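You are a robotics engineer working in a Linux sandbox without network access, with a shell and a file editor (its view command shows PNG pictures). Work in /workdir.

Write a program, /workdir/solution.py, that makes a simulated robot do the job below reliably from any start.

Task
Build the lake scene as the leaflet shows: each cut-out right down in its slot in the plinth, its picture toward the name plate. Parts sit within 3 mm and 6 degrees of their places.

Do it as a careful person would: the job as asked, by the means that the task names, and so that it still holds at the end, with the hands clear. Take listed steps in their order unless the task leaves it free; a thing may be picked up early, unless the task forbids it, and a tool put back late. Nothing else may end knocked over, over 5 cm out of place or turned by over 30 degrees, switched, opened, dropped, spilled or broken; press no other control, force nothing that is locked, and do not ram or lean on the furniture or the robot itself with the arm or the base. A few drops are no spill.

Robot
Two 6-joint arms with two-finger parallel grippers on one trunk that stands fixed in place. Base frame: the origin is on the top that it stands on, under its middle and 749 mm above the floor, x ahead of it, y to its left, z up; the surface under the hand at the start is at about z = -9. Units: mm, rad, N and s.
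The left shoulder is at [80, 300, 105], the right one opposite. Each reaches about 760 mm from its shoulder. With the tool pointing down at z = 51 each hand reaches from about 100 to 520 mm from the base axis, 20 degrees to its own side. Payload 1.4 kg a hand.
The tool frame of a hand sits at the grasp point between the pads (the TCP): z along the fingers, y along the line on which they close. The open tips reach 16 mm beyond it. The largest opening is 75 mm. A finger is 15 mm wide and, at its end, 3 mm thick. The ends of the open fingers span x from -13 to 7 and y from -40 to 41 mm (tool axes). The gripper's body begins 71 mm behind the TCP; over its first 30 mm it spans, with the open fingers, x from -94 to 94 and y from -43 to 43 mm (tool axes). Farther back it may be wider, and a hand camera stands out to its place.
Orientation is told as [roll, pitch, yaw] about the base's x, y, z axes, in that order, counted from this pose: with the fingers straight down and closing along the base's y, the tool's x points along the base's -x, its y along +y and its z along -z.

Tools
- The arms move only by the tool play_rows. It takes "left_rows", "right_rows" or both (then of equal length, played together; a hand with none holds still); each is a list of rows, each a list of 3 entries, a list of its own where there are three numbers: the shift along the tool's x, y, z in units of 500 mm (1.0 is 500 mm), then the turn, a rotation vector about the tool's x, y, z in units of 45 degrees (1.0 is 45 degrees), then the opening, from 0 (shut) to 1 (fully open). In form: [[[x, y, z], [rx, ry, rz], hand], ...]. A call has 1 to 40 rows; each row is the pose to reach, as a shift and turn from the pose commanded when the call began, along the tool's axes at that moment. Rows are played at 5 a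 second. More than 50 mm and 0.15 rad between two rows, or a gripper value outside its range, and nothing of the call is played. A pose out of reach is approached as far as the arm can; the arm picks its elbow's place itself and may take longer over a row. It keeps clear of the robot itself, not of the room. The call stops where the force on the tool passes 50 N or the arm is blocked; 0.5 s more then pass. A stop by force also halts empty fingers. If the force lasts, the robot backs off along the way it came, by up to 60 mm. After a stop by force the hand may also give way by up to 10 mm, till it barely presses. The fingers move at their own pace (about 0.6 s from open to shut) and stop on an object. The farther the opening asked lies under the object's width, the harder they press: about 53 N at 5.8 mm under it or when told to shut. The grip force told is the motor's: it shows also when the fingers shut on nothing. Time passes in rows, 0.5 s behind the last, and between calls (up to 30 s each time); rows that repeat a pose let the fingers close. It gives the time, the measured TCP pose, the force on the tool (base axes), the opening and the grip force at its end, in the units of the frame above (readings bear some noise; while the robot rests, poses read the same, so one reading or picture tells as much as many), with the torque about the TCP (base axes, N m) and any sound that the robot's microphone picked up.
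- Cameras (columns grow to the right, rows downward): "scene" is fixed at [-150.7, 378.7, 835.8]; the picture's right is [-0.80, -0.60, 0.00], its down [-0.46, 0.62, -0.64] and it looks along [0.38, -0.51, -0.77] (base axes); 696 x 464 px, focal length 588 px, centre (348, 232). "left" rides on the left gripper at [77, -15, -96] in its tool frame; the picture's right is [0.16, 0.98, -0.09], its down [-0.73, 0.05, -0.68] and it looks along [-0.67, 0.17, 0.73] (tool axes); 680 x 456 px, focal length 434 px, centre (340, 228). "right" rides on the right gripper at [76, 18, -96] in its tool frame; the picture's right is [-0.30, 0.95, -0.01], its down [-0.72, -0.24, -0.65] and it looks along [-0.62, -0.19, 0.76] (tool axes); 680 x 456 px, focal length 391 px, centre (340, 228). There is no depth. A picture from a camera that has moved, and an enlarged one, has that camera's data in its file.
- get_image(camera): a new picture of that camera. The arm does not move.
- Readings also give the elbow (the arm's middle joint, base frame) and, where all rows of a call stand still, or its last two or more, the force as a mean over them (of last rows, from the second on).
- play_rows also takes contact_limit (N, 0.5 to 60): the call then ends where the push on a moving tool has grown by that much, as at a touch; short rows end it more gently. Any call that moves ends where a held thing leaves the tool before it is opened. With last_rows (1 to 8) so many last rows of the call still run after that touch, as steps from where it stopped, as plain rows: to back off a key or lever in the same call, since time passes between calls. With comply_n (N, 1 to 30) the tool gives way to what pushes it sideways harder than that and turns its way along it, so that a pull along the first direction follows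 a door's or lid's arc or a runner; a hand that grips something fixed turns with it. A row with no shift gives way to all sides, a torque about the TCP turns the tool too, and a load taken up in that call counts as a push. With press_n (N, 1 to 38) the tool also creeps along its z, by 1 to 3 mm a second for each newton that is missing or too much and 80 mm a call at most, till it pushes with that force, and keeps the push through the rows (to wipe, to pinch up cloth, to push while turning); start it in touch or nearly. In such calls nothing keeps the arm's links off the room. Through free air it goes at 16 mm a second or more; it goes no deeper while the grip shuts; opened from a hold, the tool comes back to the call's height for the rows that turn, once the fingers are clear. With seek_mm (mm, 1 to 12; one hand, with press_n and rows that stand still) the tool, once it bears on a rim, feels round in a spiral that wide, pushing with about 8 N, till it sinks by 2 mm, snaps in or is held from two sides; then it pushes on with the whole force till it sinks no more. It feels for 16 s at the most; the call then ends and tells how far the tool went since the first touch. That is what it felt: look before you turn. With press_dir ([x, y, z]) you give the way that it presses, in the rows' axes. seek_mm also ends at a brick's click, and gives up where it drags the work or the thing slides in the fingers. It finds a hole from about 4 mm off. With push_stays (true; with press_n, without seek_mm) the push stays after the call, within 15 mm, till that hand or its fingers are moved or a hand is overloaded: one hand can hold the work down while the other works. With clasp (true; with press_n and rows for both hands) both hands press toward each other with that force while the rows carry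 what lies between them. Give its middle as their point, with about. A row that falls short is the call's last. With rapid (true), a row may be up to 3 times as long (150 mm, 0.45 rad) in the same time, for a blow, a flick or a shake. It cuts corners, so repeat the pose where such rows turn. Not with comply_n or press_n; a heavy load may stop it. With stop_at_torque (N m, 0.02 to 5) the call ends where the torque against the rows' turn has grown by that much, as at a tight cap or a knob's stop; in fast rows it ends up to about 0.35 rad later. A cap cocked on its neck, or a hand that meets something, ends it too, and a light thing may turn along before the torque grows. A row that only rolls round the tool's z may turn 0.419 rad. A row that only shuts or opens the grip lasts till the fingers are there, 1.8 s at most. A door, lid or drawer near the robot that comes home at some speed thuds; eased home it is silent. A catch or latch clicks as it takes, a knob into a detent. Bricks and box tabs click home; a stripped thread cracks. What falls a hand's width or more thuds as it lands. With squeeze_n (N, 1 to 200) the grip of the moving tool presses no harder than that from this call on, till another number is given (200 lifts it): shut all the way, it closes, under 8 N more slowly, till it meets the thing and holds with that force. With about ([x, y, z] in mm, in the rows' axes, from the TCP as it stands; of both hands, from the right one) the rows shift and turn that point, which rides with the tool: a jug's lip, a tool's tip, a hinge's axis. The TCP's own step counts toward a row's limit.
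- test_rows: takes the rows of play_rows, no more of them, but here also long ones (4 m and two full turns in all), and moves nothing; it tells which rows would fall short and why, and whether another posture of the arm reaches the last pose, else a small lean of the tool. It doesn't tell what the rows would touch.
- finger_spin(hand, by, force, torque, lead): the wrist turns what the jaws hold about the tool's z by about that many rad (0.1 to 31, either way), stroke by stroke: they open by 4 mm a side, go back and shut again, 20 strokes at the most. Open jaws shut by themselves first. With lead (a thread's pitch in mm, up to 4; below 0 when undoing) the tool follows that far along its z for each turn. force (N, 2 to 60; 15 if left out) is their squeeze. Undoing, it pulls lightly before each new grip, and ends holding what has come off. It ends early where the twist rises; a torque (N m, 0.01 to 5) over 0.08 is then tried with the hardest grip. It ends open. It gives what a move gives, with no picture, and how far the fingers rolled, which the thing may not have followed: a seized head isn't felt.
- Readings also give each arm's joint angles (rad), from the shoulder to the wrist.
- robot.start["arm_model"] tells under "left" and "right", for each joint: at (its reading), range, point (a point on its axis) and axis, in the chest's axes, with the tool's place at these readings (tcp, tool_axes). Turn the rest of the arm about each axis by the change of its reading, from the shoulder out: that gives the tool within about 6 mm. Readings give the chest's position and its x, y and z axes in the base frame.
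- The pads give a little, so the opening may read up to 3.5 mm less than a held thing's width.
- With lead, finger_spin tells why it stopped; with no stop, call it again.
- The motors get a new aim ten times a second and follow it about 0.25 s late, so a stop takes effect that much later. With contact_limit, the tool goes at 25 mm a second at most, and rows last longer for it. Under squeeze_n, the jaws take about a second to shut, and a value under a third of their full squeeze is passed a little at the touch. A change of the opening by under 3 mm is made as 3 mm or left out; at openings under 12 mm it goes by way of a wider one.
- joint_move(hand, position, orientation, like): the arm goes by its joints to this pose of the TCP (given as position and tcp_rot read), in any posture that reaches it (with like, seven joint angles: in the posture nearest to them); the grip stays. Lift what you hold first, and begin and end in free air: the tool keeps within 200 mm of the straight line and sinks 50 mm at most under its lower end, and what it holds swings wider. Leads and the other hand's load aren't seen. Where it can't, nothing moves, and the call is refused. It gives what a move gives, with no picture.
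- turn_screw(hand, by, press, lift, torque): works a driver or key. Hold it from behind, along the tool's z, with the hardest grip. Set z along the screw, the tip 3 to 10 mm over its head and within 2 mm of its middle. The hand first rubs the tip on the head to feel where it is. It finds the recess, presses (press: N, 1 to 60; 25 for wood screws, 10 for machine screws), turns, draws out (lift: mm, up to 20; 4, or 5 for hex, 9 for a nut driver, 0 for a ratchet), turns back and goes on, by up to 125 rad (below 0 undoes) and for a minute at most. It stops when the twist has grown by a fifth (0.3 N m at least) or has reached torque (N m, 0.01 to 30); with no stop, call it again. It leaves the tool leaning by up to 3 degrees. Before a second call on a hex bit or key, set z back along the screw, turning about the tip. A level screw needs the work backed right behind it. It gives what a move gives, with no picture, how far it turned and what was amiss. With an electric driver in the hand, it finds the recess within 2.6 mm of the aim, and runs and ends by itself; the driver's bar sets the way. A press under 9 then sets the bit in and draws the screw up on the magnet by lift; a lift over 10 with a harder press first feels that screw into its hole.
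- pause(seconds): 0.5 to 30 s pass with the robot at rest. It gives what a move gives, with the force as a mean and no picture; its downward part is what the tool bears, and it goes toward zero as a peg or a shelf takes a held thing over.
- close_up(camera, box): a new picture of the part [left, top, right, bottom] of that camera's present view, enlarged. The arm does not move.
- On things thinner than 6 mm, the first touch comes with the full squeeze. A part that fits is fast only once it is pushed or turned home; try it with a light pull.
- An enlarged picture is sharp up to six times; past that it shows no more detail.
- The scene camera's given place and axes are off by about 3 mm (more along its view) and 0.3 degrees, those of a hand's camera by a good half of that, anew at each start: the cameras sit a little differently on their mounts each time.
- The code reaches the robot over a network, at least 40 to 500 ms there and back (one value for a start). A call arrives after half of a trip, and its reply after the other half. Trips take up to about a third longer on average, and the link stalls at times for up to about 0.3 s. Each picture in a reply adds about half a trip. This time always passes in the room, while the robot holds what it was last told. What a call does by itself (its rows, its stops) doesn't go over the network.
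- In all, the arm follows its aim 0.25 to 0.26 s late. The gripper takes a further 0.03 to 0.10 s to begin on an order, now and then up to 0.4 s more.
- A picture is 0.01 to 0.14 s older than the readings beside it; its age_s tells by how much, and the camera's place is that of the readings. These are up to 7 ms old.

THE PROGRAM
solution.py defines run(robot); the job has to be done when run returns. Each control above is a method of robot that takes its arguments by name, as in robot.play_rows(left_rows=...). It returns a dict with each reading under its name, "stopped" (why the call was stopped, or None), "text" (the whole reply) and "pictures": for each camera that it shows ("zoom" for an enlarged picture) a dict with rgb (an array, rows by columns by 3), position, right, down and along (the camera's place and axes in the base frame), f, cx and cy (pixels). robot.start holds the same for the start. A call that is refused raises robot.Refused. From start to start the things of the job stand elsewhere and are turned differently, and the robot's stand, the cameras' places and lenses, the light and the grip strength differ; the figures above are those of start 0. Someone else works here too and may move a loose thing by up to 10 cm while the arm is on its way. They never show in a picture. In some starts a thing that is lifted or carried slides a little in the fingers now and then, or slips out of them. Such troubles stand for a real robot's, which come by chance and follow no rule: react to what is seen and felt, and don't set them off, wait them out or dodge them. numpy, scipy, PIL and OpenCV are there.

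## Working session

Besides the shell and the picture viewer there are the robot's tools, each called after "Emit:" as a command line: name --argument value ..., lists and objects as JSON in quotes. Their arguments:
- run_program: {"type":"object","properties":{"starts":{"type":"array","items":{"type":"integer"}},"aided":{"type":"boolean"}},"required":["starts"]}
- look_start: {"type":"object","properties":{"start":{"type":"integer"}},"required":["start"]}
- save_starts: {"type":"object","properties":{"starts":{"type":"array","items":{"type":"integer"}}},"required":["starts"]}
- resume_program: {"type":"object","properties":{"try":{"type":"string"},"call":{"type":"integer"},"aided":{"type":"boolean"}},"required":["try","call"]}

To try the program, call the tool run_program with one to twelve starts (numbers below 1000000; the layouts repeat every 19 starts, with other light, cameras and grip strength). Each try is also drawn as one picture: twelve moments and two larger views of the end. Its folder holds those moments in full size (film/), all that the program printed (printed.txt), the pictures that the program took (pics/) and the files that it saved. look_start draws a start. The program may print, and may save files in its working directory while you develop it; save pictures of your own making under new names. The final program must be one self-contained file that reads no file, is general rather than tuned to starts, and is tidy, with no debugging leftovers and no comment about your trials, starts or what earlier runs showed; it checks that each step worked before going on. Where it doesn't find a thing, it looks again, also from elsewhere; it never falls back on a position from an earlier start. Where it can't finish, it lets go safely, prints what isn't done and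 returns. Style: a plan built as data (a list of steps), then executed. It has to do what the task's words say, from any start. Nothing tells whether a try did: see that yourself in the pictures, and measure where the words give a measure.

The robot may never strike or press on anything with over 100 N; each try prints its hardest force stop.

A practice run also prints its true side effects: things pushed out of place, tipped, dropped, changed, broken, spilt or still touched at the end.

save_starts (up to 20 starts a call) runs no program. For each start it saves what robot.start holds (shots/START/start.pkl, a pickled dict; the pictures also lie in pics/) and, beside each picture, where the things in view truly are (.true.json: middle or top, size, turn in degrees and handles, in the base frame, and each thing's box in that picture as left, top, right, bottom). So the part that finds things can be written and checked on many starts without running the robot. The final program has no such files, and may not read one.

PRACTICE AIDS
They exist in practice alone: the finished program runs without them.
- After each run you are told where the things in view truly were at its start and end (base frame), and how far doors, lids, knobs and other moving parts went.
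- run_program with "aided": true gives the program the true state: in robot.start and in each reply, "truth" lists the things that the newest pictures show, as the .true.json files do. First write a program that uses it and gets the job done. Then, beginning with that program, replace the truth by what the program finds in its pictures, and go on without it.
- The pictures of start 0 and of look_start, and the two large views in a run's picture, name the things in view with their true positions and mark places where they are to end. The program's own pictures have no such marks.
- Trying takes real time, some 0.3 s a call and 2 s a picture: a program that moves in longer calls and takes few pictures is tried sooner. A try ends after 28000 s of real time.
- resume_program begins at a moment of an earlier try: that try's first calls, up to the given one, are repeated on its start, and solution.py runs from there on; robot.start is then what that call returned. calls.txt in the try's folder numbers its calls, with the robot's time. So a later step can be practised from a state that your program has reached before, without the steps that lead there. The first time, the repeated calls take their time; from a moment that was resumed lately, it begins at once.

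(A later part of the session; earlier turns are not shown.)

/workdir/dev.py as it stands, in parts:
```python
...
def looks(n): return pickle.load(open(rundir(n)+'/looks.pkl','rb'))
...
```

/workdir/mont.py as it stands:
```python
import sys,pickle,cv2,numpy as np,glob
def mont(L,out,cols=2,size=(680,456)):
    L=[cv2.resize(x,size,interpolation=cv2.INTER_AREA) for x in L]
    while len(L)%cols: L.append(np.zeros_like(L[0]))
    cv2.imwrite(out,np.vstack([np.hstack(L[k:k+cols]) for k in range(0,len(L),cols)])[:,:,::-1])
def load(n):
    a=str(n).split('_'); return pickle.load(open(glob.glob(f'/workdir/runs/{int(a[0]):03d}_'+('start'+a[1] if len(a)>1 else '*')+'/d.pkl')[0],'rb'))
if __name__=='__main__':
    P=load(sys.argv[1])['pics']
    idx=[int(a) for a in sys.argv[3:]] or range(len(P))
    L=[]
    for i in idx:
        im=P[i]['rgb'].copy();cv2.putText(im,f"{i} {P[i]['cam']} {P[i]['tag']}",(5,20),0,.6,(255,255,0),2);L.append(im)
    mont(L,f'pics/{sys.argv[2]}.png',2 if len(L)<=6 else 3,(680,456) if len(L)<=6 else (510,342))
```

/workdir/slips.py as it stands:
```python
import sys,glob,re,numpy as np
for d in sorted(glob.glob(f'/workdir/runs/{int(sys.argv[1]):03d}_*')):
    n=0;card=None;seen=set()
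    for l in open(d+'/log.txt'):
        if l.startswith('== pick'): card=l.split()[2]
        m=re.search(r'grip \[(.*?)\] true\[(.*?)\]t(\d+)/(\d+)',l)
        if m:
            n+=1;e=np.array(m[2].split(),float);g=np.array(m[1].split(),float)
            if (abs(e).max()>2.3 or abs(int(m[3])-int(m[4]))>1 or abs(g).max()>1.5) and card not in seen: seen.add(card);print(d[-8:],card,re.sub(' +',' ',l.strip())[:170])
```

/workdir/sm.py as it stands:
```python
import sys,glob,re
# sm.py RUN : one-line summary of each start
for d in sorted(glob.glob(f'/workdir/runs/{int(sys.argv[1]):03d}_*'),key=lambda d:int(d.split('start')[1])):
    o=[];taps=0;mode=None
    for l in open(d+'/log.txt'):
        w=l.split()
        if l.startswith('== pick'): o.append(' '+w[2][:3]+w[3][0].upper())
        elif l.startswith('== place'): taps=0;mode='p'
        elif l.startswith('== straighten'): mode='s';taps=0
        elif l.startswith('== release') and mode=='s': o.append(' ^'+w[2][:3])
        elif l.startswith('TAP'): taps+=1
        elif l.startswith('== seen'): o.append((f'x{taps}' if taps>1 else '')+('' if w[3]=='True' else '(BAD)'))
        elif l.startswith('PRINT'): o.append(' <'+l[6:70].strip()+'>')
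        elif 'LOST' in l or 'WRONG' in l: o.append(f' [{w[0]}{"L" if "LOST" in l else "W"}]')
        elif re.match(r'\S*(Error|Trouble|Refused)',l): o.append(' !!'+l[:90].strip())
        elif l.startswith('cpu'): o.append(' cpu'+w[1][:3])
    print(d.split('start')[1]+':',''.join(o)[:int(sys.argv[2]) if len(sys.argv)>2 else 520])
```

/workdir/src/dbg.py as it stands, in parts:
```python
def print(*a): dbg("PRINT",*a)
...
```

```bash
cd /workdir && python3 sm.py 20; python3 slips.py 20
```

```text
47:  skyR mouR hilL mapL pinL lakL [L60W] boaR swaL reeR tenL ^sky ^sky cpu35.
49:  skyR mouR hilL mapL pinL lakL lakLx2 boaR swaL reeR tenR tenR ^sky ^sky cpu44.
50:  skyR mouL hilR mapL pinL lakL boaR swaL reeR tenL cpu33.
52:  skyR mouR hilL mapLx2 pinL lakL <lake: stopped in row 8 (left hand): the held thing left the tool> !!<run_path>.Trouble: stopped in row 8 (left hand): the held thing left the tool; the comman !!<run_path>.Trouble: the lake has slipped out <ise Trouble("the %s has slipped out" % card)> !!<run_path>.Trouble: the lake has slipped out cpu22.
53:  skyR mouL hilR mapL pinL lakL boaR swaL reeR tenL ^sky cpu34.
55:  skyR mouL hilRx2 mapR pinL lakL boaR swaL reeR tenL ^sky cpu36.
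56:  skyR mouR hilLx2 mapR pinL lakL boaR swaL reeRx5 tenLx2 ^sky cpu33.
57:  skyR mouR hilR mapR pinR lakR boaR swaR reeR tenR ^sky cpu34.
58:  skyR mouR hilL mapL pinL lakL boaR swaL reeR tenL ^sky ^sky cpu35.
59:  [L3W] [L4L] [L5W] [L6W] skyR mouR hilLx2 mapR mapR pinL lakR boaRx2 swaL swaL reeR tenL ^sky ^sky cpu59.
61:  skyR mouR hilL mapL pinL lakL boaR swaL reeR tenL tenL ^sky cpu41.
62:  skyR mouR hilR mapR pinL lakL boaR swaL reeR tenL cpu33.
_start47 lake L60 c186 boar:0.79/31 lake:0.98/36 plin:0.76/93 | grip [ 0. -0. -0. 0. -0.1 0. ] true[ -1.3 -32.3 177.3]t2/2 WRONG board [-87.5 -2.1]
_start49 sky L15 c45 boar:0.92/80 plin:0.79/109 sky:0.83/30 | grip [-0. 0. -0. 0. 0. -0.] true[2.5 0.1 1.1]t0/0
_start50 swan L77 c246 boar:0.94/102 plin:0.82/116 swan:0.72/9 | grip [-0.1 0. 0. -0. -0. 0. ] true[ 0.3 -0.2 -0.7]t2/0
_start52 sky L13 c41 boar:0.87/119 plin:0.84/180 sky:0.72/39 | grip [ 6.4 0. 5.1 -0. -3.7 0. ] true[-2.4 0.2 -4.9]t5/6
_start53 swan L75 c252 boar:0.95/176 swan:0.72/14 | grip [ 0. -0. -0. -0. -0. 0.] true[0.2 1.2 0.3]t2/0
_start55 swan L77 c258 boar:0.85/43 plin:0.46/120 swan:0.78/17 | grip [ 0.1 -0. 0. -0. 0. -0. ] true[ 0.9 0.7 -0.6]t2/0
_start56 swan L76 c244 boar:0.95/186 plin:0.86/123 swan:0.87/16 | grip [-0.1 0. 0. -0. -0. 0. ] true[ 0.8 0.2 -0.3]t2/0 dB [ 0.6 -0.7 0.1]
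_start56 reed L85 c273 boar:0.89/41 plin:0.84/71 reed:0.71/19 | grip [ 0.1 -0. -0. -0. -0. 0. ] true[ 2. -0.1 -4.2]t9/9
_start57 sky L12 c36 boar:0.93/112 plin:0.95/216 sky:0.76/56 | grip [-0. 0.1 0. 0. 0. -0. ] true[-0.6 3. -0.6]t1/1
_start57 pine L50 c157 boar:0.95/141 pine:0.75/63 plin:0.93/64 | grip [-0. 0. -0. -0. 0. -0.] true[0.8 1.1 0.2]t2/0
_start57 swan L77 c236 boar:0.88/13 plin:0.83/108 swan:0.83/17 | grip [-0. 0. 0. 0. 0. 0.] true[0.6 0.5 0.1]t2/0
_start57 reed L84 c258 boar:0.94/109 reed:0.80/13 | grip [-0. -0. -0. -0. 0. -0.] true[ 0.8 -3.2 0.1]t0/0 dB [ 0.3 -0.7 -0.1]
_start58 sky L12 c40 boar:0.89/88 plin:0.92/150 sky:0.84/49 | grip [-0. -0. -0. -0. 0. 0.] true[ 0.3 -2.8 0. ]t0/0
_start58 hill L30 c94 boar:0.92/115 hill:0.92/56 | grip [ 0. 0. 0. 0. 0. -0.] true[-0.3 -2.5 0.3]t0/0
_start58 pine L48 c149 boar:0.91/104 pine:0.63/51 | grip [-0. -0. -0. 0. 0. 0.] true[ 1.2 -2.8 0.3]t1/0
_start58 lake L57 c176 boar:0.92/129 lake:0.89/54 | grip [ 0. -0. -0. 0. -0. 0.] true[ 0.8 -2.9 0. ]t0/0 dB [-0.7 0.3 0. ]
_start58 swan L75 c234 boar:0.89/195 plin:0.90/11 swan:0.65/12 | grip [ 0. -0. -0. -0. -0. 0.] true[-1.6 2.8 0.7]t1/0
_start58 reed L84 c261 boar:0.94/117 reed:0.66/14 | grip [ 0. 0. -0. 0. -0. 0.] true[ 1.2 2.7 -0.2]t0/0
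_start58 tent L93 c292 boar:0.91/180 tent:0.66/25 | grip [ 0. -0. -0. 0. -0. 0.] true[ 1.2 -2.5 0. ]t0/0
_start62 hill L30 c103 boar:0.90/105 hill:0.95/37 plin:0.89/55 | grip [-0. 0. -0. 0. 0. -0.] true[0.2 2.6 0.3]t1/0
```

```bash
cd /workdir && cat src/dbg.py; cat sm.py; tail -32 runs/020_start49/log.txt | cut -c1-260
```

```text
def print(*a): dbg("PRINT",*a)
import pickle as _pk, traceback as _tb, time as _tm
np.set_printoptions(precision=1,suppress=True,linewidth=220)
_LOG=[];_LOOKS=[];_S=dict(n=0,truth={},B=None,seat=None,pic=None)
def dbg(*a): _LOG.append(' '.join(str(x) for x in a))
_U=np.array([1,1,1,DEG,DEG,DEG])
def _o(T): return offset(T)/_U
class _Proxy:
    def __init__(s,r): s.r=r;s.start=r.start;s.Refused=r.Refused
    def __getattr__(s,k):
        def f(**a):
            _S['n']+=1;r=getattr(s.r,k)(**a)
            if k=='get_image':
                _S['pic']=r['pictures'][a['camera']];_S['truth']={}
                for t in r.get('truth') or []:
                    n=t['name'];_S['truth']['plinth' if 'plinth' in n else 'board' if 'board' in n else n.split()[0] if 'cut-out' in n else n]=t
            return r
        return f
def _at(h):
    B=_S['B'];w=B.world
    if h in w.held and _S['seat'] and h==B.hand:
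        e=_o(inv(w.seat_pose(_S['seat']))@B.tool()@w.grip(h))
        if norm(e[:3])<40: return f' at {e}'
    return ''
_play=Arms.play
def _p(A,h,path,learn=1.0,**opt):
    try: _play(A,h,path,learn,**opt)
    finally: _p2(A,h,path,opt)
def _p2(A,h,path,opt):
    r=A.reply;T=forward(h,path[-1]);M=forward(h,A.q[h])
    snd=[l for l in r['text'].split('\n') if 'sound' in l.lower() or 'heard' in l.lower()]
    dbg(f"  c{_S['n']} {h[0]} n{len(path)} t{r['t']:.0f}",_at(h) or f'lag {_o(inv(T)@M)[:3]}','F',np.round(r[h+'_wrist_force']),'w',r[h+'_width'],opt or '',('STOP '+r['stopped']) if r['stopped'] else '',*snd)
Arms.play=_p
def _ws(w):
    d=dict(w.copy().__dict__);d['seats']={c:(s.holder,s.x,s.y,s.facing) for c,s in w.seats.items()};return d
def _terr(w,c,T):
    t=_S['truth'].get(c)
    if not t: return ''
    o=SHAPES[c].outline;m=(o.max(0)+o.min(0))/2*w.scale
    d=[np.r_[w[k][:2],w['table']+w.scale*TOP[k]]-(p['centre'][:2]+p['foot_top_z'][1:]) for k,p in _S['truth'].items() if k in BLOCKS]
    if not d: return ''
    return f" true{apply(inv(T),np.array([t['centre']],float)+np.mean(d,0))[0]-(m[0],0,m[1])}t{t['tilt']}/{np.arccos(min(T[2,2],1))/DEG:.0f}"
_line=Pilot.line
def _ln(B,t,stride,*a,**k):
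    if stride==2: dbg('TAP')
    return _line(B,t,stride,*a,**k)
Pilot.line=_ln
_look=Builder.look
def _l(B,*a,**k):
    _S['B']=B;before=B.world.copy();h=B.hand;ok=None
    try: ok=_look(B,*a,**k);return ok
    finally:
        w=B.world;pic=dict(_S['pic']);pic['rgb']=cv2.imencode('.jpg',pic['rgb'],[1,93,cv2.IMWRITE_JPEG_SAMPLING_FACTOR,cv2.IMWRITE_JPEG_SAMPLING_FACTOR_444])[1]
        s=' '.join(f'{k[:4]}:{a/b:.2f}/{b:.0f}' for k,(a,b) in sorted(B.reading.support.items()) if b>8 and (k in BLOCKS or k==_S.get('card') or a<.55*b)) if B.reading else ''
        if h in w.held:
            c=w.held[h][0];s+=f' | grip {w[c]/_U}'+_terr(w,c,B.tool()@w.grip(h))
        for k in BLOCKS:
            d=(w[k]-before[k])/[1,1,DEG]
            if abs(d).max()>.6: s+=f' d{k[0].upper()} {d}'
            t=_S['truth'].get(k)
            if t and k in w.holders and norm(w[k][:2]-t['centre'][:2])>25: s+=f' WRONG {k} {w[k][:2]-t["centre"][:2]}'
        dbg(f" L{len(_LOOKS)} c{_S['n']}",s,'' if ok or not w.holders else 'LOST '+a[0])
        _LOOKS.append(dict(args=(h,pic,B.arms.mount[h],B.arms.width(h)),before=_ws(before),after=_ws(w),truth=_S['truth']))
Builder.look=_l
def _wrap(name):
    f=getattr(Builder,name)
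    def g(B,*a):
        _S['B']=B;x=''
        if name=='pick':
            _S['card']=a[0];_S['seat']=B.world.seats.get(a[0]);x=f"{_S['seat']} pad{apply(a[1],PAD[None])[0][::2]} lean{np.arcsin(a[1][2,0])/DEG:.0f}"
        if name=='place': _S['seat']=a[1];x=a[1]
        if name!='is_down': dbg('==',name,*a[:1],B.hand,x)
        try: r=f(B,*a)
        except Trouble as e: dbg('TROUBLE',name,e);raise
        if name=='is_down':
            w=B.world;c=a[0];x=_terr(w,c,w.seat_pose(w.seats[c]))
            dbg('== seen',c,r,w[c]/_U,x)
        return r
    setattr(Builder,name,g)
for _n in('pick','place','is_down','straighten','release','raise_hands','find_plinth','get_bearings','back_off','read_racks'): _wrap(_n)
_run=run
def run(robot):
    t=_tm.process_time()
    try: _run(_Proxy(robot))
    except Exception: dbg(_tb.format_exc());print(_tb.format_exc()[-90:])
    dbg('cpu',_tm.process_time()-t)
    open('log.txt','w').write('\n'.join(_LOG)+'\n');_pk.dump(_LOOKS,open('looks.pkl','wb'))
import sys,glob,re
# sm.py RUN : one-line summary of each start
for d in sorted(glob.glob(f'/workdir/runs/{int(sys.argv[1]):03d}_*'),key=lambda d:int(d.split('start')[1])):
    o=[];taps=0;mode=None
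    for l in open(d+'/log.txt'):
        w=l.split()
        if l.startswith('== pick'): o.append(' '+w[2][:3]+w[3][0].upper())
        elif l.startswith('== place'): taps=0;mode='p'
        elif l.startswith('== straighten'): mode='s';taps=0
        elif l.startswith('== release') and mode=='s': o.append(' ^'+w[2][:3])
        elif l.startswith('TAP'): taps+=1
        elif l.startswith('== seen'): o.append((f'x{taps}' if taps>1 else '')+('' if w[3]=='True' else '(BAD)'))
        elif l.startswith('PRINT'): o.append(' <'+l[6:70].strip()+'>')
        elif 'LOST' in l or 'WRONG' in l: o.append(f' [{w[0]}{"L" if "LOST" in l else "W"}]')
        elif re.match(r'\S*(Error|Trouble|Refused)',l): o.append(' !!'+l[:90].strip())
        elif l.startswith('cpu'): o.append(' cpu'+w[1][:3])
    print(d.split('start')[1]+':',''.join(o)[:int(sys.argv[2]) if len(sys.argv)>2 else 520])
 L122 c384 boar:0.88/67 plin:0.73/88 tent:0.93/25 
  c385 l n1 t561 lag [-1.   0.6  1.6] F [ 2. -2.  2.] w 20.5  
  c386 l n1 t562 lag [-0.2  0.2  0.9] F [ 4. -3.  2.] w 20.5  
  c387 l n3 t564 lag [ 0.5 -0.7 -0.3] F [-1.  0.  0.] w 1.0  
 L123 c388 boar:0.89/87 plin:0.60/97 tent:0.96/26 
== release sky left 
  c389 l n3 t565 lag [ 0.3 -0.1 -0.7] F [-2.  1. -1.] w 18.1  
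  c390 l n6 t567 lag [ 0.6 -0.6  0. ] F [ 3. -3.  2.] w 18.1  
  c391 l n12 t570 lag [ 1.  -0.   0.2] F [ 3. -3.  2.] w 18.1  
  c392 l n11 t573 lag [ 0.1 -0.5 -0.8] F [ 3. -2.  2.] w 18.1  
 L124 c393 boar:0.89/99 plin:0.76/91 
== seen sky True [ 0.5 -0.  -0.   3.   0.   0. ]  true[ 0.3 -3.9  0. ]t3/0
  c394 l n18 t577 lag [ 1.2  0.8 -0.5] F [-2.  1. -1.] w 21.1  
 L125 c395 boar:0.92/137 plin:0.79/76 tent:0.93/26 
  c396 l n9 t580 lag [-1.   0.4  0.6] F [ 2. -1.  0.] w 21.1  
 L126 c397 boar:0.88/86 plin:0.77/72 tent:0.97/28 
  c398 l n1 t581 lag [-1.   0.6  0.3] F [ 3. -3.  3.] w 21.1  
  c399 l n7 t583 lag [-0.5 -0.2 -1.8] F [-2.  2. -1.] w 21.1 {'contact_limit': 25} 
 L127 c400 boar:0.86/64 plin:0.77/95 tent:0.92/27 
  c401 l n1 t584 lag [ 0.4 -1.2 -0.4] F [-3.  3. -1.] w 21.1  
  c402 l n1 t585 lag [0.9 0.1 0. ] F [-5.  4. -3.] w 21.1  
  c403 l n3 t586 lag [-0.9  1.1 -0.6] F [-3.  2. -1.] w 1.0  
 L128 c404 boar:0.88/88 plin:0.52/106 tent:0.99/25 
== release sky left 
  c405 l n3 t588 lag [-1.2  0.9 -0.1] F [-2.  3. -2.] w 17.9  
  c406 l n6 t590 lag [0.6 0.5 1.9] F [ 3. -3.  2.] w 17.9  
  c407 l n12 t593 lag [-0.2 -0.5 -0.4] F [ 5. -3.  4.] w 17.9  
  c408 l n11 t596 lag [ 0.5  0.1 -0.3] F [-1. -0. -0.] w 17.9  
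 L129 c409 boar:0.89/99 plin:0.75/91 
== seen sky True [ 0.5 -0.  -0.   3.   0.  -0. ]  true[ 0.4 -3.9  0. ]t3/0
  c410 l n19 t600 lag [ 1.5  2.7 -0.6] F [ 1. -1.  0.] w 17.9  
cpu 44.976841963
```

View /workdir/runs/020_start52/film.png

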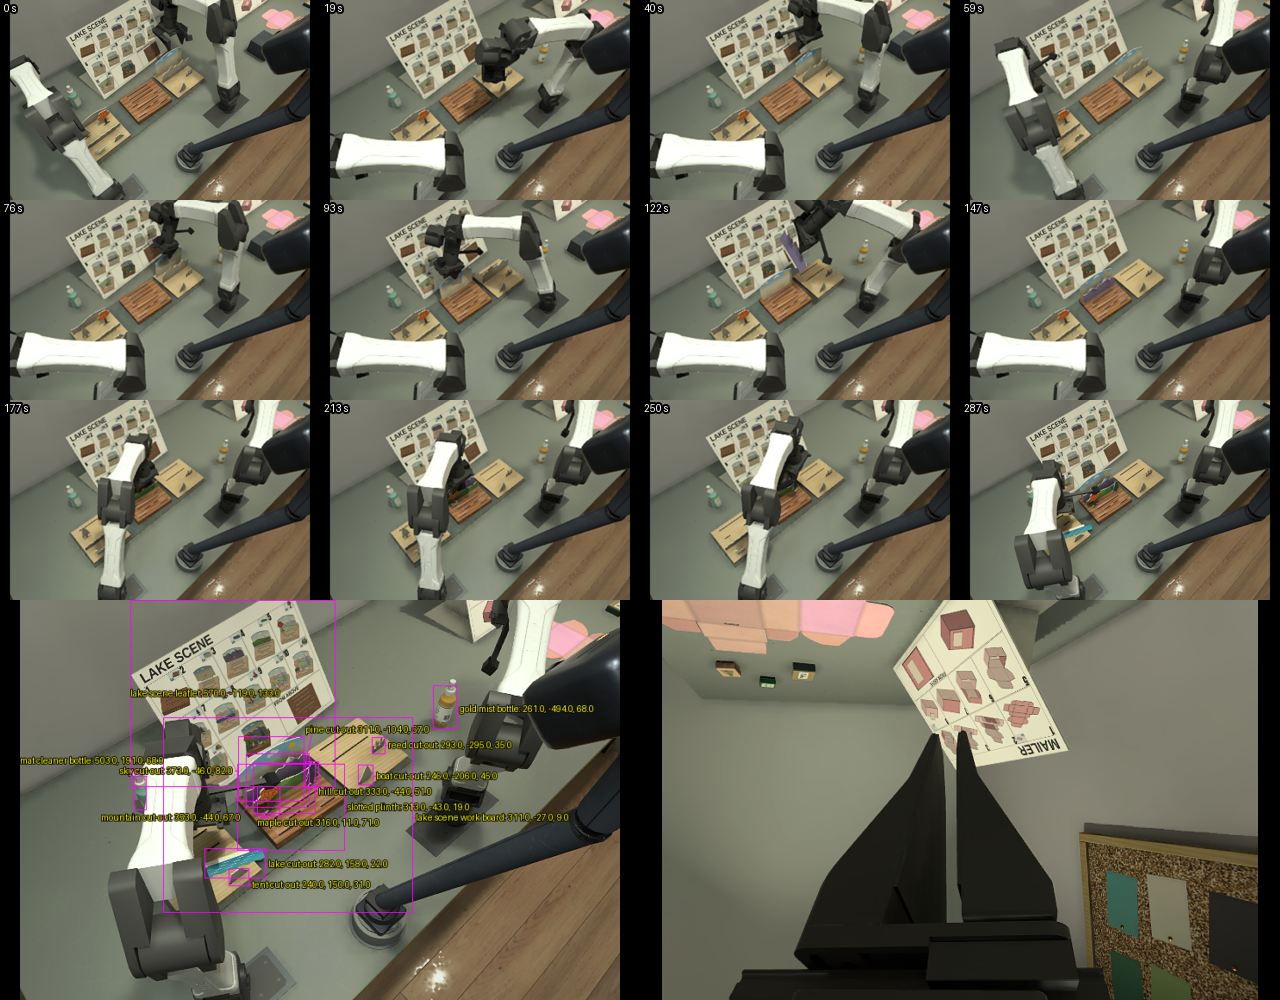

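```bash
cd /workdir && grep -n "pick lake" -A22 runs/020_start52/log.txt | cut -c1-330; for s in 47 49 50 53 55 56 57 58 59 61 62; do echo "-- $s"; grep -h "seen sky\|seen mountain" runs/020_start$s/log.txt | awk '{printf "%s ", substr($3,1,3)} {match($0,/true.*/); printf "%s | ", substr($0,RSTART+4)} END{print ""}'; done; cat p/b_things.py | cut -c1-150 | grep -v "^    \"\|^        \"" | head -120
```

```text
202:== pick lake left Seat(holder='board', x=-235, y=-24, facing=-1) pad[-7.5 15.5] lean-8
203-  c171 l n11 t272 lag [-0.8  1.6 -2.2] F [ 2. -2.  1.] w 18.5  
204- L53 c172 boar:0.81/174 lake:0.80/56 
205-  c173 l n5 t274 lag [0.6 0.3 0.6] F [ 2. -2.  1.] w 18.5  
206- L54 c174 boar:0.80/128 lake:0.80/63 
207-  c175 l n1 t275 lag [-0.2 -0.1  0.6] F [ 2. -1.  0.] w 18.5  
208-  c176 l n6 t277 lag [ 1.1 -1.3  1.4] F [ 2. -0.  2.] w 18.5 {'contact_limit': 25} 
209- L55 c177 boar:0.83/117 lake:0.68/65 
210-  c178 l n1 t278 lag [ 0.5 -0.8  1.2] F [ 4. -1.  1.] w 18.5  
211-  c179 l n1 t279 lag [ 0.1 -0.2  0.8] F [ 1.  0. -1.] w 18.5  
212-  c180 l n3 t281 lag [-0.4 -0.1  0.2] F [ 2. -1. -0.] w 1.0  
213- L56 c181 boar:0.91/111 lake:0.99/20 
214-  c182 l n7 t283  at [ 1.   1.2 24.7 -0.   0.3  0.1] F [ 1.  0. -1.] w 1.0  
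215- L57 c183 boar:0.84/121 lake:0.95/34 | grip [ 0. -0. -0. -0.  0.  0.] true[-0.7 -1.7 -0.4]t0/0 
216-== place lake left Seat(holder='plinth', x=0, y=-21, facing=1)
217-  c184 l n15 t286 lag [-39.2 111.3  21.3] F [-2.  2. -1.] w 0.0  STOP stopped in row 8 (left hand): the held thing left the tool; the commanded pose is now the measured one
218-TROUBLE place stopped in row 8 (left hand): the held thing left the tool; the commanded pose is now the measured one
219-PRINT lake: stopped in row 8 (left hand): the held thing left the tool; the commanded pose is now the measured one
220-Traceback (most recent call last):
221-  File "solution.py", line 1320, in put
222-    self.place(card, transfer.target)
223-    ~~~~~~~~~~^^^^^^^^^^^^^^^^^^^^^^^
224-  File "solution.py", line 1433, in g
-- 47
sky [ 0.4 -3.7  0.5]t3/0 | mou [0.1 0.  0.3]t0/0 | mou [-0.1 -0.1  0.3]t0/0 | sky [0.8 3.1 0.6]t3/0 | sky [-0.3 -3.6  0.6]t3/0 | sky [-0.3 -0.5  0.6]t0/0 | 
-- 49
sky [1.4 2.3 0.1]t2/0 | mou [ 0.7 -0.3 -0. ]t0/0 | mou [ 0.5 -0.4 -0.1]t0/0 | sky [1.3 2.9 0. ]t3/0 | sky [ 0.3 -3.9  0. ]t3/0 | sky [ 0.4 -3.9  0. ]t3/0 | 
-- 50
sky [0.3 0.5 0.5]t0/0 | mou [ 0.8 -1.9  0.5]t3/0 | mou [ 0.6 -0.   0.4]t0/0 | sky [ 0.3 -0.2  0.3]t0/0 | 
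-- 53
sky [ 0.3 -0.1  0. ]t0/0 | mou [ 0.3 -1.3  0.2]t2/0 | mou [ 0.4 -1.3  0.1]t3/0 | sky [0.1 3.  0.1]t3/0 | sky [-0.1 -0.1  0.1]t0/0 | 
-- 55
sky [ 1.5  2.9 -0.3]t3/0 | mou [ 0.3 -0.5 -0.3]t0/0 | mou [-0.2 -0.2 -0.3]t0/0 | sky [ 0.5  3.  -0.3]t3/0 | sky [ 0.8  0.4 -0.3]t0/0 | 
-- 56
sky [-0.7 -3.3  0.4]t3/0 | mou [ 1.  -0.5  0. ]t0/0 | mou [ 0.3 -0.6  0. ]t0/0 | sky [0.  3.2 0.4]t3/0 | sky [-0.5 -0.1  0.4]t0/0 | 
-- 57
sky [0.3 3.  0.3]t3/0 | mou [-0.5  0.6  0.2]t0/0 | mou [-0.5  0.4  0.1]t0/0 | sky [0.5 2.7 0.3]t3/0 | sky [0.7 0.6 0.3]t0/0 | 
-- 58
sky [0.3 3.3 0.1]t3/0 | mou [0.7 0.2 0.2]t0/0 | mou [ 0.9 -0.2  0.2]t0/0 | sky [-0.1  2.8 -0. ]t3/0 | sky [-0.4  2.8 -0. ]t3/0 | sky [-0.3 -0.2 -0. ]t0/0 | 
-- 59
sky [-0.2 -3.5 -0.1]t3/0 | mou [-0.6 -1.3 -0.2]t3/0 | mou [ 0.5 -2.5 -0.2]t3/0 | sky [-0.1  3.6 -0.1]t3/0 | sky [ 0.8  3.5 -0.1]t3/0 | sky [ 0.8  0.5 -0.1]t0/0 | 
-- 61
sky [ 1.2  3.1 -0.4]t3/0 | mou [-0.1  0.1  0.5]t0/0 | mou [-0.5  0.6  0.6]t0/0 | sky [ 0.   3.2 -0.3]t3/0 | sky [0.4 0.1 0.7]t0/0 | 
-- 62
sky [-0.2  0.4  1. ]t0/0 | mou [0.6 0.1 0.9]t0/0 | mou [ 0.6 -0.1  0.7]t0/0 | sky [-0.1  0.   0.8]t0/0 | 
# ---------------------------------------------------------------- the kit, at its nominal size

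def mirrored(half):
    return half + [(-x, z) for x, z in half[::-1] if x]


def banner(top, pieces):
    return [(88, 0)] + [(x, top(x)) for x in np.linspace(88, -88, pieces + 1)] + [(-88, 0)]


TAB_DEPTH, HALF_THICK = 11, 1.18
# Each cut-out's tab width and its outline as seen from the front: x to the right, z up from its shoulders.
OUTLINES = {
                       (-44, 76), (-68, 52), (-88, 60), (-88, 0)]),
                   (28.7, 62), (28, 67.5), (24.5, 73), (19.3, 76), (20.7, 82.5), (18, 88.5), (13, 91.6),
                   (3, 93.5), (-9, 94.8), (-13, 94), (-17, 91), (-19.2, 85), (-17.7, 79), (-18.3, 75),
                   (-23.5, 72.7), (-27.5, 68), (-29, 62), (-28, 56.5), (-24, 51), (-17, 48), (-11.3, 48.5),
                   (-4.2, 43), (-5, 9), (-14, 5), (-17, 0)]),
                           (0, 86)])),
                  (-8, 35.2), (-9.5, 39.7), (-11.7, 40.8), (-15.5, 41.6), (-17.8, 41), (-26, 35), (-15.5, 35),
                  (-14.6, 30.3), (-17.5, 22.6), (-17.7, 20), (-15.5, 10), (-13.7, 0)]),
                  (11, 42), (8.6, 40), (8.5, 17), (6, 19), (4.5, 18), (5, 31), (2.6, 33), (0.2, 31), (0.8, 15),
                  (-1.5, 13), (-6.5, 16), (-5.6, 37), (-8, 39), (-10.4, 37), (-9.5, 18), (-15, 16), (-15.3, 27),
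                  (-17.7, 29), (-20.1, 27), (-19.5, 15.5), (-23, 15), (-21, 0)]),
}
WHITE_CARDS = {"swan"}    # the others have a coloured picture; all backs are plain
# The blocks of each holder, as their lowest and highest corners; z counts from the table.
BLOCKS = {
}
TOP = {"plinth": 36, "board": 24}
# Slots run along their holder's x: middle x, middle y, the widest tab that fits. The name plate is at -y.
SLOTS = {
               (-20.5, -42, 30), (27.7, -42, 24), (-62.9, -63, 34), (59.7, -63, 40)],
              (190, -72, 30), (-280, -72, 24), (285, -24, 34), (-190, -72, 40)],
}
MOUTH = {"plinth": (1.5, 2.05), "board": (3.0, 2.05)}   # spare length at each end, half width


def along(a, b, spacing):
    a, b = np.asarray(a, float), np.asarray(b, float)
    n = max(1, round(norm(b - a) / spacing))
    return a + (b - a) * ((np.arange(n) + 0.5) / n)[:, None], (b - a) / n


def edge(a, b, face, other_face, brighter=(0, 0, 0), spacing=5):
    points, step = along(a, b, spacing)
    return np.array([[p, step, face, other_face, brighter] for p in points], float)


def holder_edges(holder):
    edges, axes = [], np.eye(3)
    for corners in np.array(BLOCKS[holder], float):
        spacing = 7 if corners[1, 2] == TOP[holder] else 18    # the dark board shows less well than wood
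        for k, m, n in itertools.product(range(3), (0, 1), (0, 1)):
            i, j = (k + 1) % 3, (k + 2) % 3
            ends = corners.copy()
            ends[:, i], ends[:, j] = corners[m, i], corners[n, j]
            edges.append(edge(*ends, axes[i] * (2 * m - 1), axes[j] * (2 * n - 1), spacing=spacing))
    spare, half_width = MOUTH[holder]
    for x, y, tab in SLOTS[holder]:
        ring = [np.array([x + i * (tab / 2 + spare), y + j * half_width, TOP[holder]])
                for i, j in ((-1, -1), (1, -1), (1, 1), (-1, 1))]
        for k in range(4):
            a, b = ring[k], ring[(k + 1) % 4]
            edges.append(edge(a, b, axes[2], axes[2], np.cross(b - a, axes[2]) / norm(b - a), spacing=6))
    return np.concatenate(edges)


class Shape:

    def __init__(self, tab, outline):
        half = tab / 2
        self.tab = tab
        self.outline = np.array(outline + [(-half, 0), (-half, 2 - TAB_DEPTH), (2 - half, -TAB_DEPTH),
                                           (half - 2, -TAB_DEPTH), (half, 2 - TAB_DEPTH), (half, 0)], float)
        self.tab_corners = np.array([(-half, 0, -TAB_DEPTH), (half, 0, -TAB_DEPTH)])
        self.height = self.outline[:, 1].max()
        inside = np.zeros((720, 960), np.uint8)
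        cv2.fillPoly(inside, [np.round((self.outline + (120, 40)) * 4).astype(np.int32)], 1)
        self.depths = (cv2.distanceTransform(inside, cv2.DIST_L2, 5)
                       - cv2.distanceTransform(1 - inside, cv2.DIST_L2, 5)) / 4
        edges = []
        for (x0, z0), (x1, z1) in zip(self.outline, np.roll(self.outline, -1, 0)):
            rim = np.array([z1 - z0, 0, x0 - x1]) / np.hypot(x1 - x0, z1 - z0)
            for y in (-1, 1):
                edges.append(edge((x0, y * HALF_THICK, z0), (x1, y * HALF_THICK, z1), (0, y, 0), rim,
                                  brighter=(0, -y * (rim[2] > 0.3), 0), spacing=4))
        self.edges = np.concatenate(edges)

    def depth(self, x, z):
        return self.depths[np.clip((z + 40) * 4 + 0.5, 0, 719).astype(int),
                           np.clip((x + 120) * 4 + 0.5, 0, 959).astype(int)]

    def distance(self, points, side):
        x, y, z = np.moveaxis(points, -1, 0)
        outside = np.maximum.reduce([-self.depth(x, z), abs(x) - 88, z - self.height])
        before = y * side - HALF_THICK
        return np.hypot(np.maximum(before, 0), np.maximum(outside, 0)) + np.minimum(np.maximum(before, outside), 0)


SHAPES = {name: Shape(*data) for name, data in OUTLINES.items()}
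EDGES = {**{holder: holder_edges(holder) for holder in BLOCKS}, **{n: s.edges for n, s in SHAPES.items()}}


@dataclass(frozen=True)
class Seat:
    holder: str
    x: float
    y: float
    facing: int
```

```bash
cd /workdir && cat dev.py; python3 - <<'E'
import pickle
L=pickle.load(open('runs/020_start49/looks.pkl','rb'))
for k in ('sky','plinth','mountain'): print(L[-1]['truth'][k])
E
```

```text
import glob,pickle,time,sys
_src=''.join(open(f).read()+'\n' for f in sorted(glob.glob('/workdir/p/[a-z]_*.py')))
open('/workdir/_all.py','w').write(_src)
import importlib; import _all; from _all import *
from mont import mont,load
np.set_printoptions(precision=2,suppress=True,linewidth=200)
def tdict(truth):
    o={}
    for t in truth:
        n=t['name']
        k='plinth' if 'plinth' in n else 'board' if 'board' in n else n.split()[0] if 'cut-out' in n else n
        o[k]=t
    return o
_T={}
def start_truth(i):
    import json
    o={}
    for f in glob.glob(f'/workdir/shots/{i}/pics/*.true.json'): o.update(tdict(json.load(open(f))['things']))
    return o
def from_truth(tr):
    w=World();b=tr['board'];s=b['size'][0]/670
    w.assume('scale',[s],[.001]);w.assume('table',[b['foot_top_z'][0]],[.3])
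    for h in('board','plinth'): w.assume(h,tr[h]['centre'][:2]+[tr[h]['yaw']*DEG],[.4,.4,.4*DEG]);w.holders.append(h)
    for c in SHAPES:
        if c not in tr: continue
        best=None
        for h in SLOTS:
            p=apply(inv(w.holder_pose(h)),np.array([tr[c]['centre']],float))[0]/s
            for x,y,t in SLOTS[h]:
                d=np.hypot(p[0]-x,p[1]-y)
                if best is None or d<best[0]: best=(d,Seat(h,x,y,1 if np.cos(tr[c]['yaw']*DEG-w[h][2])>0 else -1))
        w.seats[c]=best[1]
    dflt=dict(sky=(0,1),lake=(3,-1),maple=(4,1),pine=(5,-1),boat=(6,-1),swan=(7,1),reed=(8,-1),tent=(9,-1))
    for c,(k,f) in dflt.items(): w.seats.setdefault(c,Seat('board',*SLOTS['board'][k][:2],f))
    for a,b in(('hill','mountain'),('mountain','hill')):
        if a not in w.seats:
            o=w.seats.get(b,Seat('board',235,24,-1)); w.seats[a]=Seat('board',*SLOTS['board'][2 if o.x>0 else 1][:2],o.facing)
    return w
def overlay(w,v,k=1,txt=''):
    im=cv2.resize(v.rgb,None,fx=k,fy=k,interpolation=cv2.INTER_CUBIC)
    cs,_=cv2.findContours(cv2.resize(v.clear,None,fx=k,fy=k),cv2.RETR_LIST,cv2.CHAIN_APPROX_SIMPLE);cv2.drawContours(im,cs,-1,(80,80,255),1)
    if w.holders:
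        names,_,at,ac,sg,wt=w.expected_edges(v)
        if len(at):
            near=closeness(np.zeros(len(at)),*v.edges_near(at,ac,sg,4),1.2).max(1)
            for p,n,g in zip((at+.5)*k-.5,ac,near):
                t=n[::-1]*(1,-1)*1.5*k
                cv2.line(im,tuple(np.round((p-t)*16).astype(int)),tuple(np.round((p+t)*16).astype(int)),(0,255,0) if g>.3 else (255,0,0),1,cv2.LINE_AA,4)
    cv2.putText(im,txt,(5,im.shape[0]-10),0,.6*k,(255,255,0),2)
    return im
def sup(w,v): return ' '.join(f'{k}:{a/b:.2f}/{b:.0f}' for k,(a,b) in sorted(w.support(v).items()))
def view_of(p):
    h=p['cam'];m=p['mount'] if 'mount' in p else inv(read_pose(p['state'],h))@camera_pose(p)
    return View(h,p,m,p['state'][h+'_width'])
for _n in('dbg','dbg_play','dbg_look'): setattr(_all,_n,lambda *a:None)
def rundir(n):
    a=str(n).split('_'); return glob.glob(f'/workdir/runs/{int(a[0]):03d}_'+('start'+a[1] if len(a)>1 else '*'))[0]
def looks(n): return pickle.load(open(rundir(n)+'/looks.pkl','rb'))
def mkworld(d):
    w=World();w.__dict__.update({k:v.copy() for k,v in d.items()});w.seats={c:Seat(*s) for c,s in d['seats'].items()};return w
def mkview(l):
    h,pic,m,o=l['args'];pic=dict(pic);pic['rgb']=cv2.imdecode(pic['rgb'],1);return View(h,pic,m,o)
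{'name': 'sky cut-out', 'centre': [345.0, -13.0, 80.0], 'size': [175.0, 2.0, 128.0], 'yaw': -81.0, 'tilt': 3, 'foot_top_z': [16.0, 144.0]}
{'name': 'slotted plinth', 'centre': [287.0, -22.0, 13.0], 'size': [194.0, 155.0, 27.0], 'yaw': -81.0, 'tilt': 0, 'foot_top_z': [0.0, 27.0]}
{'name': 'mountain cut-out', 'centre': [328.0, -16.0, 64.0], 'size': [175.0, 2.0, 96.0], 'yaw': -81.0, 'tilt': 0, 'foot_top_z': [16.0, 112.0]}
```

```bash
cd /workdir && for s in 52 56; do echo "--- $s"; grep "grip \[" runs/020_start$s/log.txt | sed 's/boar:[^ ]* //; s/plin:[^ ]* //' | cut -c1-140 | tr -s ' '; done; grep -n "pick reed" -A52 runs/020_start56/log.txt | cut -c1-170 | tr -s ' ' | tail -42
```

```text
--- 52
 L12 c39 sky:0.83/40 | grip [ 0. 0. 0. -0. -0. 0.] true[-0.6 0.6 -0.9]t0/0 
 L13 c41 sky:0.72/39 | grip [ 6.4 0. 5.1 -0. -3.7 0. ] true[-2.4 0.2 -4.9]t5/6 
 L14 c43 sky:0.73/41 | grip [-0. 0. 0.1 -0. -0.3 0. ] true[ 1. 0.5 -0.5]t3/3 
 L15 c45 sky:0.75/41 | grip [-0.1 0. 0.1 -0. -0.3 0. ] true[ 1.2 0.3 -0.5]t1/0 
 L21 c66 moun:0.93/49 | grip [ 0. 0. 0. 0. -0. 0.] true[ 0.7 -0.3 -0.4]t0/0 
 L22 c69 moun:0.95/50 | grip [-0. 0. 0. 0. -0. 0.] true[-0.2 0.3 -0.8]t5/5 
 L23 c71 moun:0.85/50 | grip [-0. 0. 0. -0. -0. 0.] true[-0. 0.4 -0.4]t2/2 
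 L24 c73 moun:0.85/50 | grip [ 0. -0. 0. -0. -0.1 0. ] true[ 0.6 0.4 -0.8]t2/2 
 L30 c95 hill:0.99/35 | grip [-0. 0. 0. 0. 0. -0.] true[-0.8 -0.3 -0.5]t0/0 dB [0.2 0.7 0. ] 
 L31 c98 hill:0.93/34 | grip [-0. 0. 0. 0. 0. -0.] true[ 0.4 -0. -0.5]t9/9 dP [-0.3 0.6 0.2] 
 L32 c100 hill:0.98/36 | grip [-0. 0. 0. -0. 0. -0.] true[ 1.4 0.4 -1. ]t0/0 
 L33 c102 hill:0.98/36 | grip [-0. 0. 0. -0. 0. -0.] true[ 1.1 0.1 -1.3]t0/0 
 L39 c123 mapl:0.66/57 | grip [-0. 0.1 0. 0. 0. 0. ] true[ 0.6 1.7 -0.6]t0/0 
 L40 c125 mapl:0.80/57 | grip [-0.1 0.1 0. 0. 0. 0. ] true[-0. 0.6 -0.6]t4/4 
 L41 c127 mapl:0.79/57 | grip [-0.2 0.1 0. 0. 0.1 0. ] true[-0.1 -0. -0.5]t0/0 
 L42 c129 mapl:0.82/57 | grip [-0.2 0.1 0. 0. 0.1 0. ] true[ 0.7 0.9 -0.3]t0/0 
 L48 c154 pine:0.66/58 | grip [ 0. -0. -0. -0. -0. 0.] true[ 0.2 -1.5 -0.5]t1/0 
 L49 c157 pine:0.66/58 | grip [ 0. -0. -0. -0. -0. 0.] true[-0.2 0.5 -0.3]t5/5 
 L50 c159 pine:0.62/58 | grip [-0. 0. -0. 0. -0. 0.] true[-0.2 -0.1 -0. ]t1/0 dB [ 0.5 -0.6 -0.1] 
 L51 c161 pine:0.65/58 | grip [-0. 0. -0. 0. 0. 0.] true[-0.3 -0.5 0.2]t1/0 
 L57 c183 lake:0.95/34 | grip [ 0. -0. -0. -0. 0. 0.] true[-0.7 -1.7 -0.4]t0/0 
--- 56
 L12 c38 sky:0.83/41 | grip [-0. -0. -0. -0. 0. -0.] true[-0.2 0.9 0.1]t0/0 
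 L13 c40 sky:0.89/41 | grip [-0. 0. -0. 0. 0. -0.] true[ 0.1 -0.9 -0.4]t10/10 
 L14 c42 sky:0.99/41 | grip [-0. 0. -0. 0. 0. -0.] true[ 0.4 -0.7 -0.2]t0/0 
 L15 c44 sky:0.99/41 | grip [-0. 0. -0. 0. 0. -0.] true[ 0.8 -0.9 0.3]t0/0 
 L21 c64 moun:0.85/54 | grip [-0. -0. -0. -0. 0. -0.] true[ 0.3 -0.8 -0.6]t0/0 
 L22 c66 moun:0.97/54 | grip [-0. -0. -0. -0. 0. -0.] true[ 0.3 -0.8 -1.3]t12/12 dP [-0.7 0.5 0.1] 
 L23 c68 moun:0.98/54 | grip [-0. -0. 0. -0. 0. -0.] true[-0. -0.8 -0.5]t1/0 
 L24 c70 moun:0.97/54 | grip [-0. -0. 0. -0. 0. 0.] true[ 0. -0.6 -1.1]t1/1 
 L30 c94 hill:0.90/48 | grip [ 0. -0. 0. 0. -0. -0.] true[ 1.1 -0.1 -0.6]t0/0 
 L31 c96 hill:0.89/49 | grip [ 0. -0. 0. -0. -0.1 -0. ] true[ 0.3 -0.2 -0.3]t5/5 
 L32 c98 hill:0.91/49 | grip [-0. -0. 0. -0. -0.1 -0.1] true[ 0.2 -0.8 -0.7]t0/0 
 L33 c100 hill:0.91/49 | grip [-0. -0. 0. -0. -0.1 -0.1] true[ 0.3 0.1 -0.6]t1/1 
 L39 c130 mapl:0.75/68 | grip [ 0. 0. 0. 0. 0. -0.] true[-1.3 -0.9 -0.4]t0/0 
 L40 c132 mapl:0.88/68 | grip [ 0. 0. 0. -0. 0. -0.] true[ 0.5 -0.7 0.1]t5/4 dP [ 0.4 -0.6 -0.1] 
 L41 c134 mapl:0.84/68 | grip [ 0.1 0. -0. -0. -0. -0. ] true[ 0.2 -1.2 0.9]t0/0 
 L42 c136 mapl:0.82/68 | grip [ 0.1 -0. -0. -0. -0. -0. ] true[-0.1 -0.4 0. ]t0/0 
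 L48 c157 pine:0.67/44 | grip [-0. 0. 0. 0. 0. -0.] true[ 1.2 1.2 -1.1]t1/1 
 L49 c160 pine:0.71/44 | grip [-0.1 0. 0. -0. 0. -0. ] true[-0.9 -0.1 -1.5]t9/9 dP [-0.7 0.4 -0. ] 
 L50 c162 pine:0.73/44 | grip [-0.1 0. 0. -0. 0. -0. ] true[ 0. 0. -1.5]t1/0 
 L51 c164 pine:0.73/44 | grip [-0.2 0. 0. -0. 0. -0. ] true[-0.5 -0.2 -2.1]t1/0 
 L57 c184 lake:0.79/53 | grip [ 0. -0. 0. 0. -0. -0.] true[ 1. 1.1 -0.1]t0/0 
 L58 c186 lake:0.92/53 | grip [ 0. -0. 0. -0. -0. -0.] true[0. 0.3 0.6]t4/4 
 L59 c188 lake:0.92/53 | grip [ 0. -0. 0. -0. -0. -0.] true[0.6 0.8 0.4]t0/0 
 L60 c190 lake:0.93/53 | grip [-0. -0. 0. -0. -0. -0.] true[ 0.1 0.1 -0.1]t0/0 
 L66 c213 boat:0.91/22 | grip [-0. -0. -0. -0. 0. -0.] true[-0.3 -0.8 -0.1]t0/0 
 L67 c215 boat:0.95/22 | grip [-0.1 -0. -0. -0. 0. -0. ] true[ 0.1 -0.8 0.3]t8/9 dP [-0.2 -0.7 -0.1] 
 L68 c217 boat:0.95/22 | grip [-0.1 -0. -0. -0. 0. -0. ] true[-0.5 -0.2 0.6]t0/0 
 L69 c219 boat:0.95/22 | grip [-0.1 -0. -0. -0. 0. -0. ] true[ 0.3 -0.7 0.4]t1/0 
 L75 c242 swan:0.77/16 | grip [-0.1 0. 0. 0. 0. 0. ] true[-0.7 -0.9 -0.4]t1/0 
 L76 c244 swan:0.87/16 | grip [-0.1 0. 0. -0. -0. 0. ] true[ 0.8 0.2 -0.3]t2/0 dB [ 0.6 -0.7 0.1] 
 L77 c246 swan:0.90/16 | grip [-0.1 0. 0. -0. -0. 0. ] true[ 0.6 -0.2 0.2]t1/0 
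 L78 c248 swan:0.86/16 | grip [-0.1 0. 0. -0. -0. 0. ] true[ 0.3 -0.1 0. ]t2/0 
 L84 c271 reed:0.71/19 | grip [-0. -0. -0. 0. -0. -0.] true[ 0.6 -1.4 0.1]t0/0 
 L85 c273 reed:0.71/19 | grip [ 0.1 -0. -0. -0. -0. 0. ] true[ 2. -0.1 -4.2]t9/9 
 L86 c275 reed:0.71/18 | grip [ 0.1 -0. -0. -0. -0. 0. ] true[ 2.3 -0.2 -3.8]t2/0 
 L87 c277 reed:0.71/18 | grip [ 0.1 -0. -0. -0. -0. 0. ] true[ 1.7 -0.6 -4.3]t2/0 
 L88 c288 reed:0.75/18 | grip [ 0.2 -0. -0. -0. -0. 0. ] true[ 1.8 -0.4 -3.6]t1/0 
 L94 c321 tent:0.87/25 | grip [ 0. 0. -0. 0. 0. -0.] true[-0.2 0.9 -0.2]t0/0 
 L95 c323 tent:0.88/25 | grip [ 0. -0. -0. 0. -0. -0.] true[0.8 0.5 0.3]t1/0 
 L96 c325 tent:0.84/25 | grip [ 0.1 -0. -0. -0. -0. -0. ] true[ 0.6 0.6 -0.1]t0/0 
 L97 c327 tent:0.89/25 | grip [ 0.1 -0. -0. -0. -0. -0. ] true[ 0.6 -0.2 -0.1]t0/0 
317- c270 r n7 t420 at [-1.6 -1. 25.6 -0.2 0.1 0. ] F [ 0. 0. -1.] w 1.6 
318- L84 c271 boar:0.95/97 reed:0.71/19 | grip [-0. -0. -0. 0. -0. -0.] true[ 0.6 -1.4 0.1]t0/0 
319-== place reed right Seat(holder='plinth', x=-62.9, y=-63, facing=1)
320- c272 r n19 t425 lag [0.4 0.6 1.1] F [-4. -4. -2.] w 1.4 
321- L85 c273 boar:0.89/41 plin:0.84/71 reed:0.71/19 | grip [ 0.1 -0. -0. -0. -0. 0. ] true[ 2. -0.1 -4.2]t9/9 
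322- c274 r n4 t426 at [ 0.4 1.5 25.2 0.4 0. 0.1] F [-6. -5. -3.] w 1.4 
323- L86 c275 boar:0.78/21 plin:0.77/63 reed:0.71/18 | grip [ 0.1 -0. -0. -0. -0. 0. ] true[ 2.3 -0.2 -3.8]t2/0 
324- c276 r n2 t428 at [ 0. 0.8 16.6 0.4 -0.1 -0.2] F [4. 3. 1.] w 1.4 
325- L87 c277 boar:0.80/19 plin:0.75/58 reed:0.71/18 | grip [ 0.1 -0. -0. -0. -0. 0. ] true[ 1.7 -0.6 -4.3]t2/0 
326- c278 r n1 t429 at [-0.1 0.7 13.9 0.2 0.1 -0.1] F [2. 1. 1.] w 1.4 
327-TAP
328- c279 r n4 t430 at [-0.5 -0.2 6.3 -0. 0.1 -0. ] F [2. 2. 1.] w 1.4 
329- c280 r n4 t432 at [-0.9 0.5 2.6 -0.2 0.2 -0.1] F [ 3. 2. 12.] w 1.4 
330- c281 r n5 t433 at [-1.1 0. 16.2 -0. 0.2 -0. ] F [-1. -0. -1.] w 1.4 
331- c282 r n1 t434 at [-1.4 -0.3 14.6 -0. 0.2 -0. ] F [ 2. -1. 0.] w 1.4 
332- c283 r n1 t435 at [-1.2 0. 13.3 -0. 0.1 -0. ] F [4. 3. 1.] w 1.4 
333-TAP
334- c284 r n4 t436 at [-0.6 0.1 5.6 0.1 0.1 -0. ] F [4. 2. 0.] w 1.4 
335- c285 r n4 t438 at [-0.3 0.2 2.5 -0.3 0.5 -0. ] F [ 4. 3. 12.] w 1.4 
336- c286 r n5 t439 at [-0.2 0.1 16.9 -0.1 0.3 -0. ] F [-4. -3. -2.] w 1.4 
337- c287 r n1 t440 at [-0.3 0. 16.9 -0.1 0.3 -0. ] F [-3. -4. -1.] w 1.4 
338- L88 c288 boar:0.80/20 plin:0.81/59 reed:0.75/18 | grip [ 0.2 -0. -0. -0. -0. 0. ] true[ 1.8 -0.4 -3.6]t1/0 
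339- c289 r n1 t441 at [ 0.7 1. 14.3 -0.1 -0. -0. ] F [-2. -3. -0.] w 1.4 
340-TAP
341- c290 r n4 t443 at [-0.6 0.2 6.6 -0.3 0.3 -0. ] F [0. 1. 1.] w 1.4 
342- c291 r n4 t444 at [-0.2 -0.1 2.5 -0.3 0.3 -0. ] F [ 0. -1. 11.] w 1.4 
343- c292 r n5 t446 at [-0.4 1. 16.7 -0.1 0.1 -0.1] F [-6. -5. -2.] w 1.4 
344- c293 r n1 t447 at [ 0.4 -0.7 14.4 0. -0. 0. ] F [-2. -4. -1.] w 1.4 
345-TAP
346- c294 r n4 t448 at [-0.4 -0.7 6.3 0. 0.2 0. ] F [ 1. 0. -0.] w 1.4 
347- c295 r n4 t449 at [-0.3 -0.1 2.6 -0.3 0.5 0.1] F [ 3. 2. 14.] w 1.4 
348- c296 r n5 t451 at [-1.1 -1.1 16.4 0. 0.2 -0. ] F [-5. -4. -1.] w 1.4 
349- c297 r n1 t452 at [ 1.7 -0.6 13.3 0. 0.2 0.1] F [5. 3. 3.] w 1.4 
350-TAP
351- c298 r n4 t453 at [ 0.7 -0.5 6.8 -0.1 0.6 0. ] F [2. 0. 1.] w 1.4 
352- c299 r n4 t455 at [ 0. 0.1 2.5 -0.3 0.6 -0. ] F [ 4. 2. 14.] w 1.4 
353- c300 r n1 t455 at [ 0. 0. 2.9 -0.1 0.4 -0. ] F [-5. -4. 5.] w 1.4 
354-== release reed right 
355- c301 r n3 t457 lag [-0.2 -0.2 -3.9] F [1. 0. 0.] w 16.6 
356- c302 r n8 t460 lag [2.1 1.8 0.4] F [-4. -6. -2.] w 16.6 
357- c303 r n12 t462 lag [-0.4 -1.6 0.8] F [1. 1. 1.] w 16.6 
358- L89 c304 plin:0.92/78 reed:0.78/62 
```

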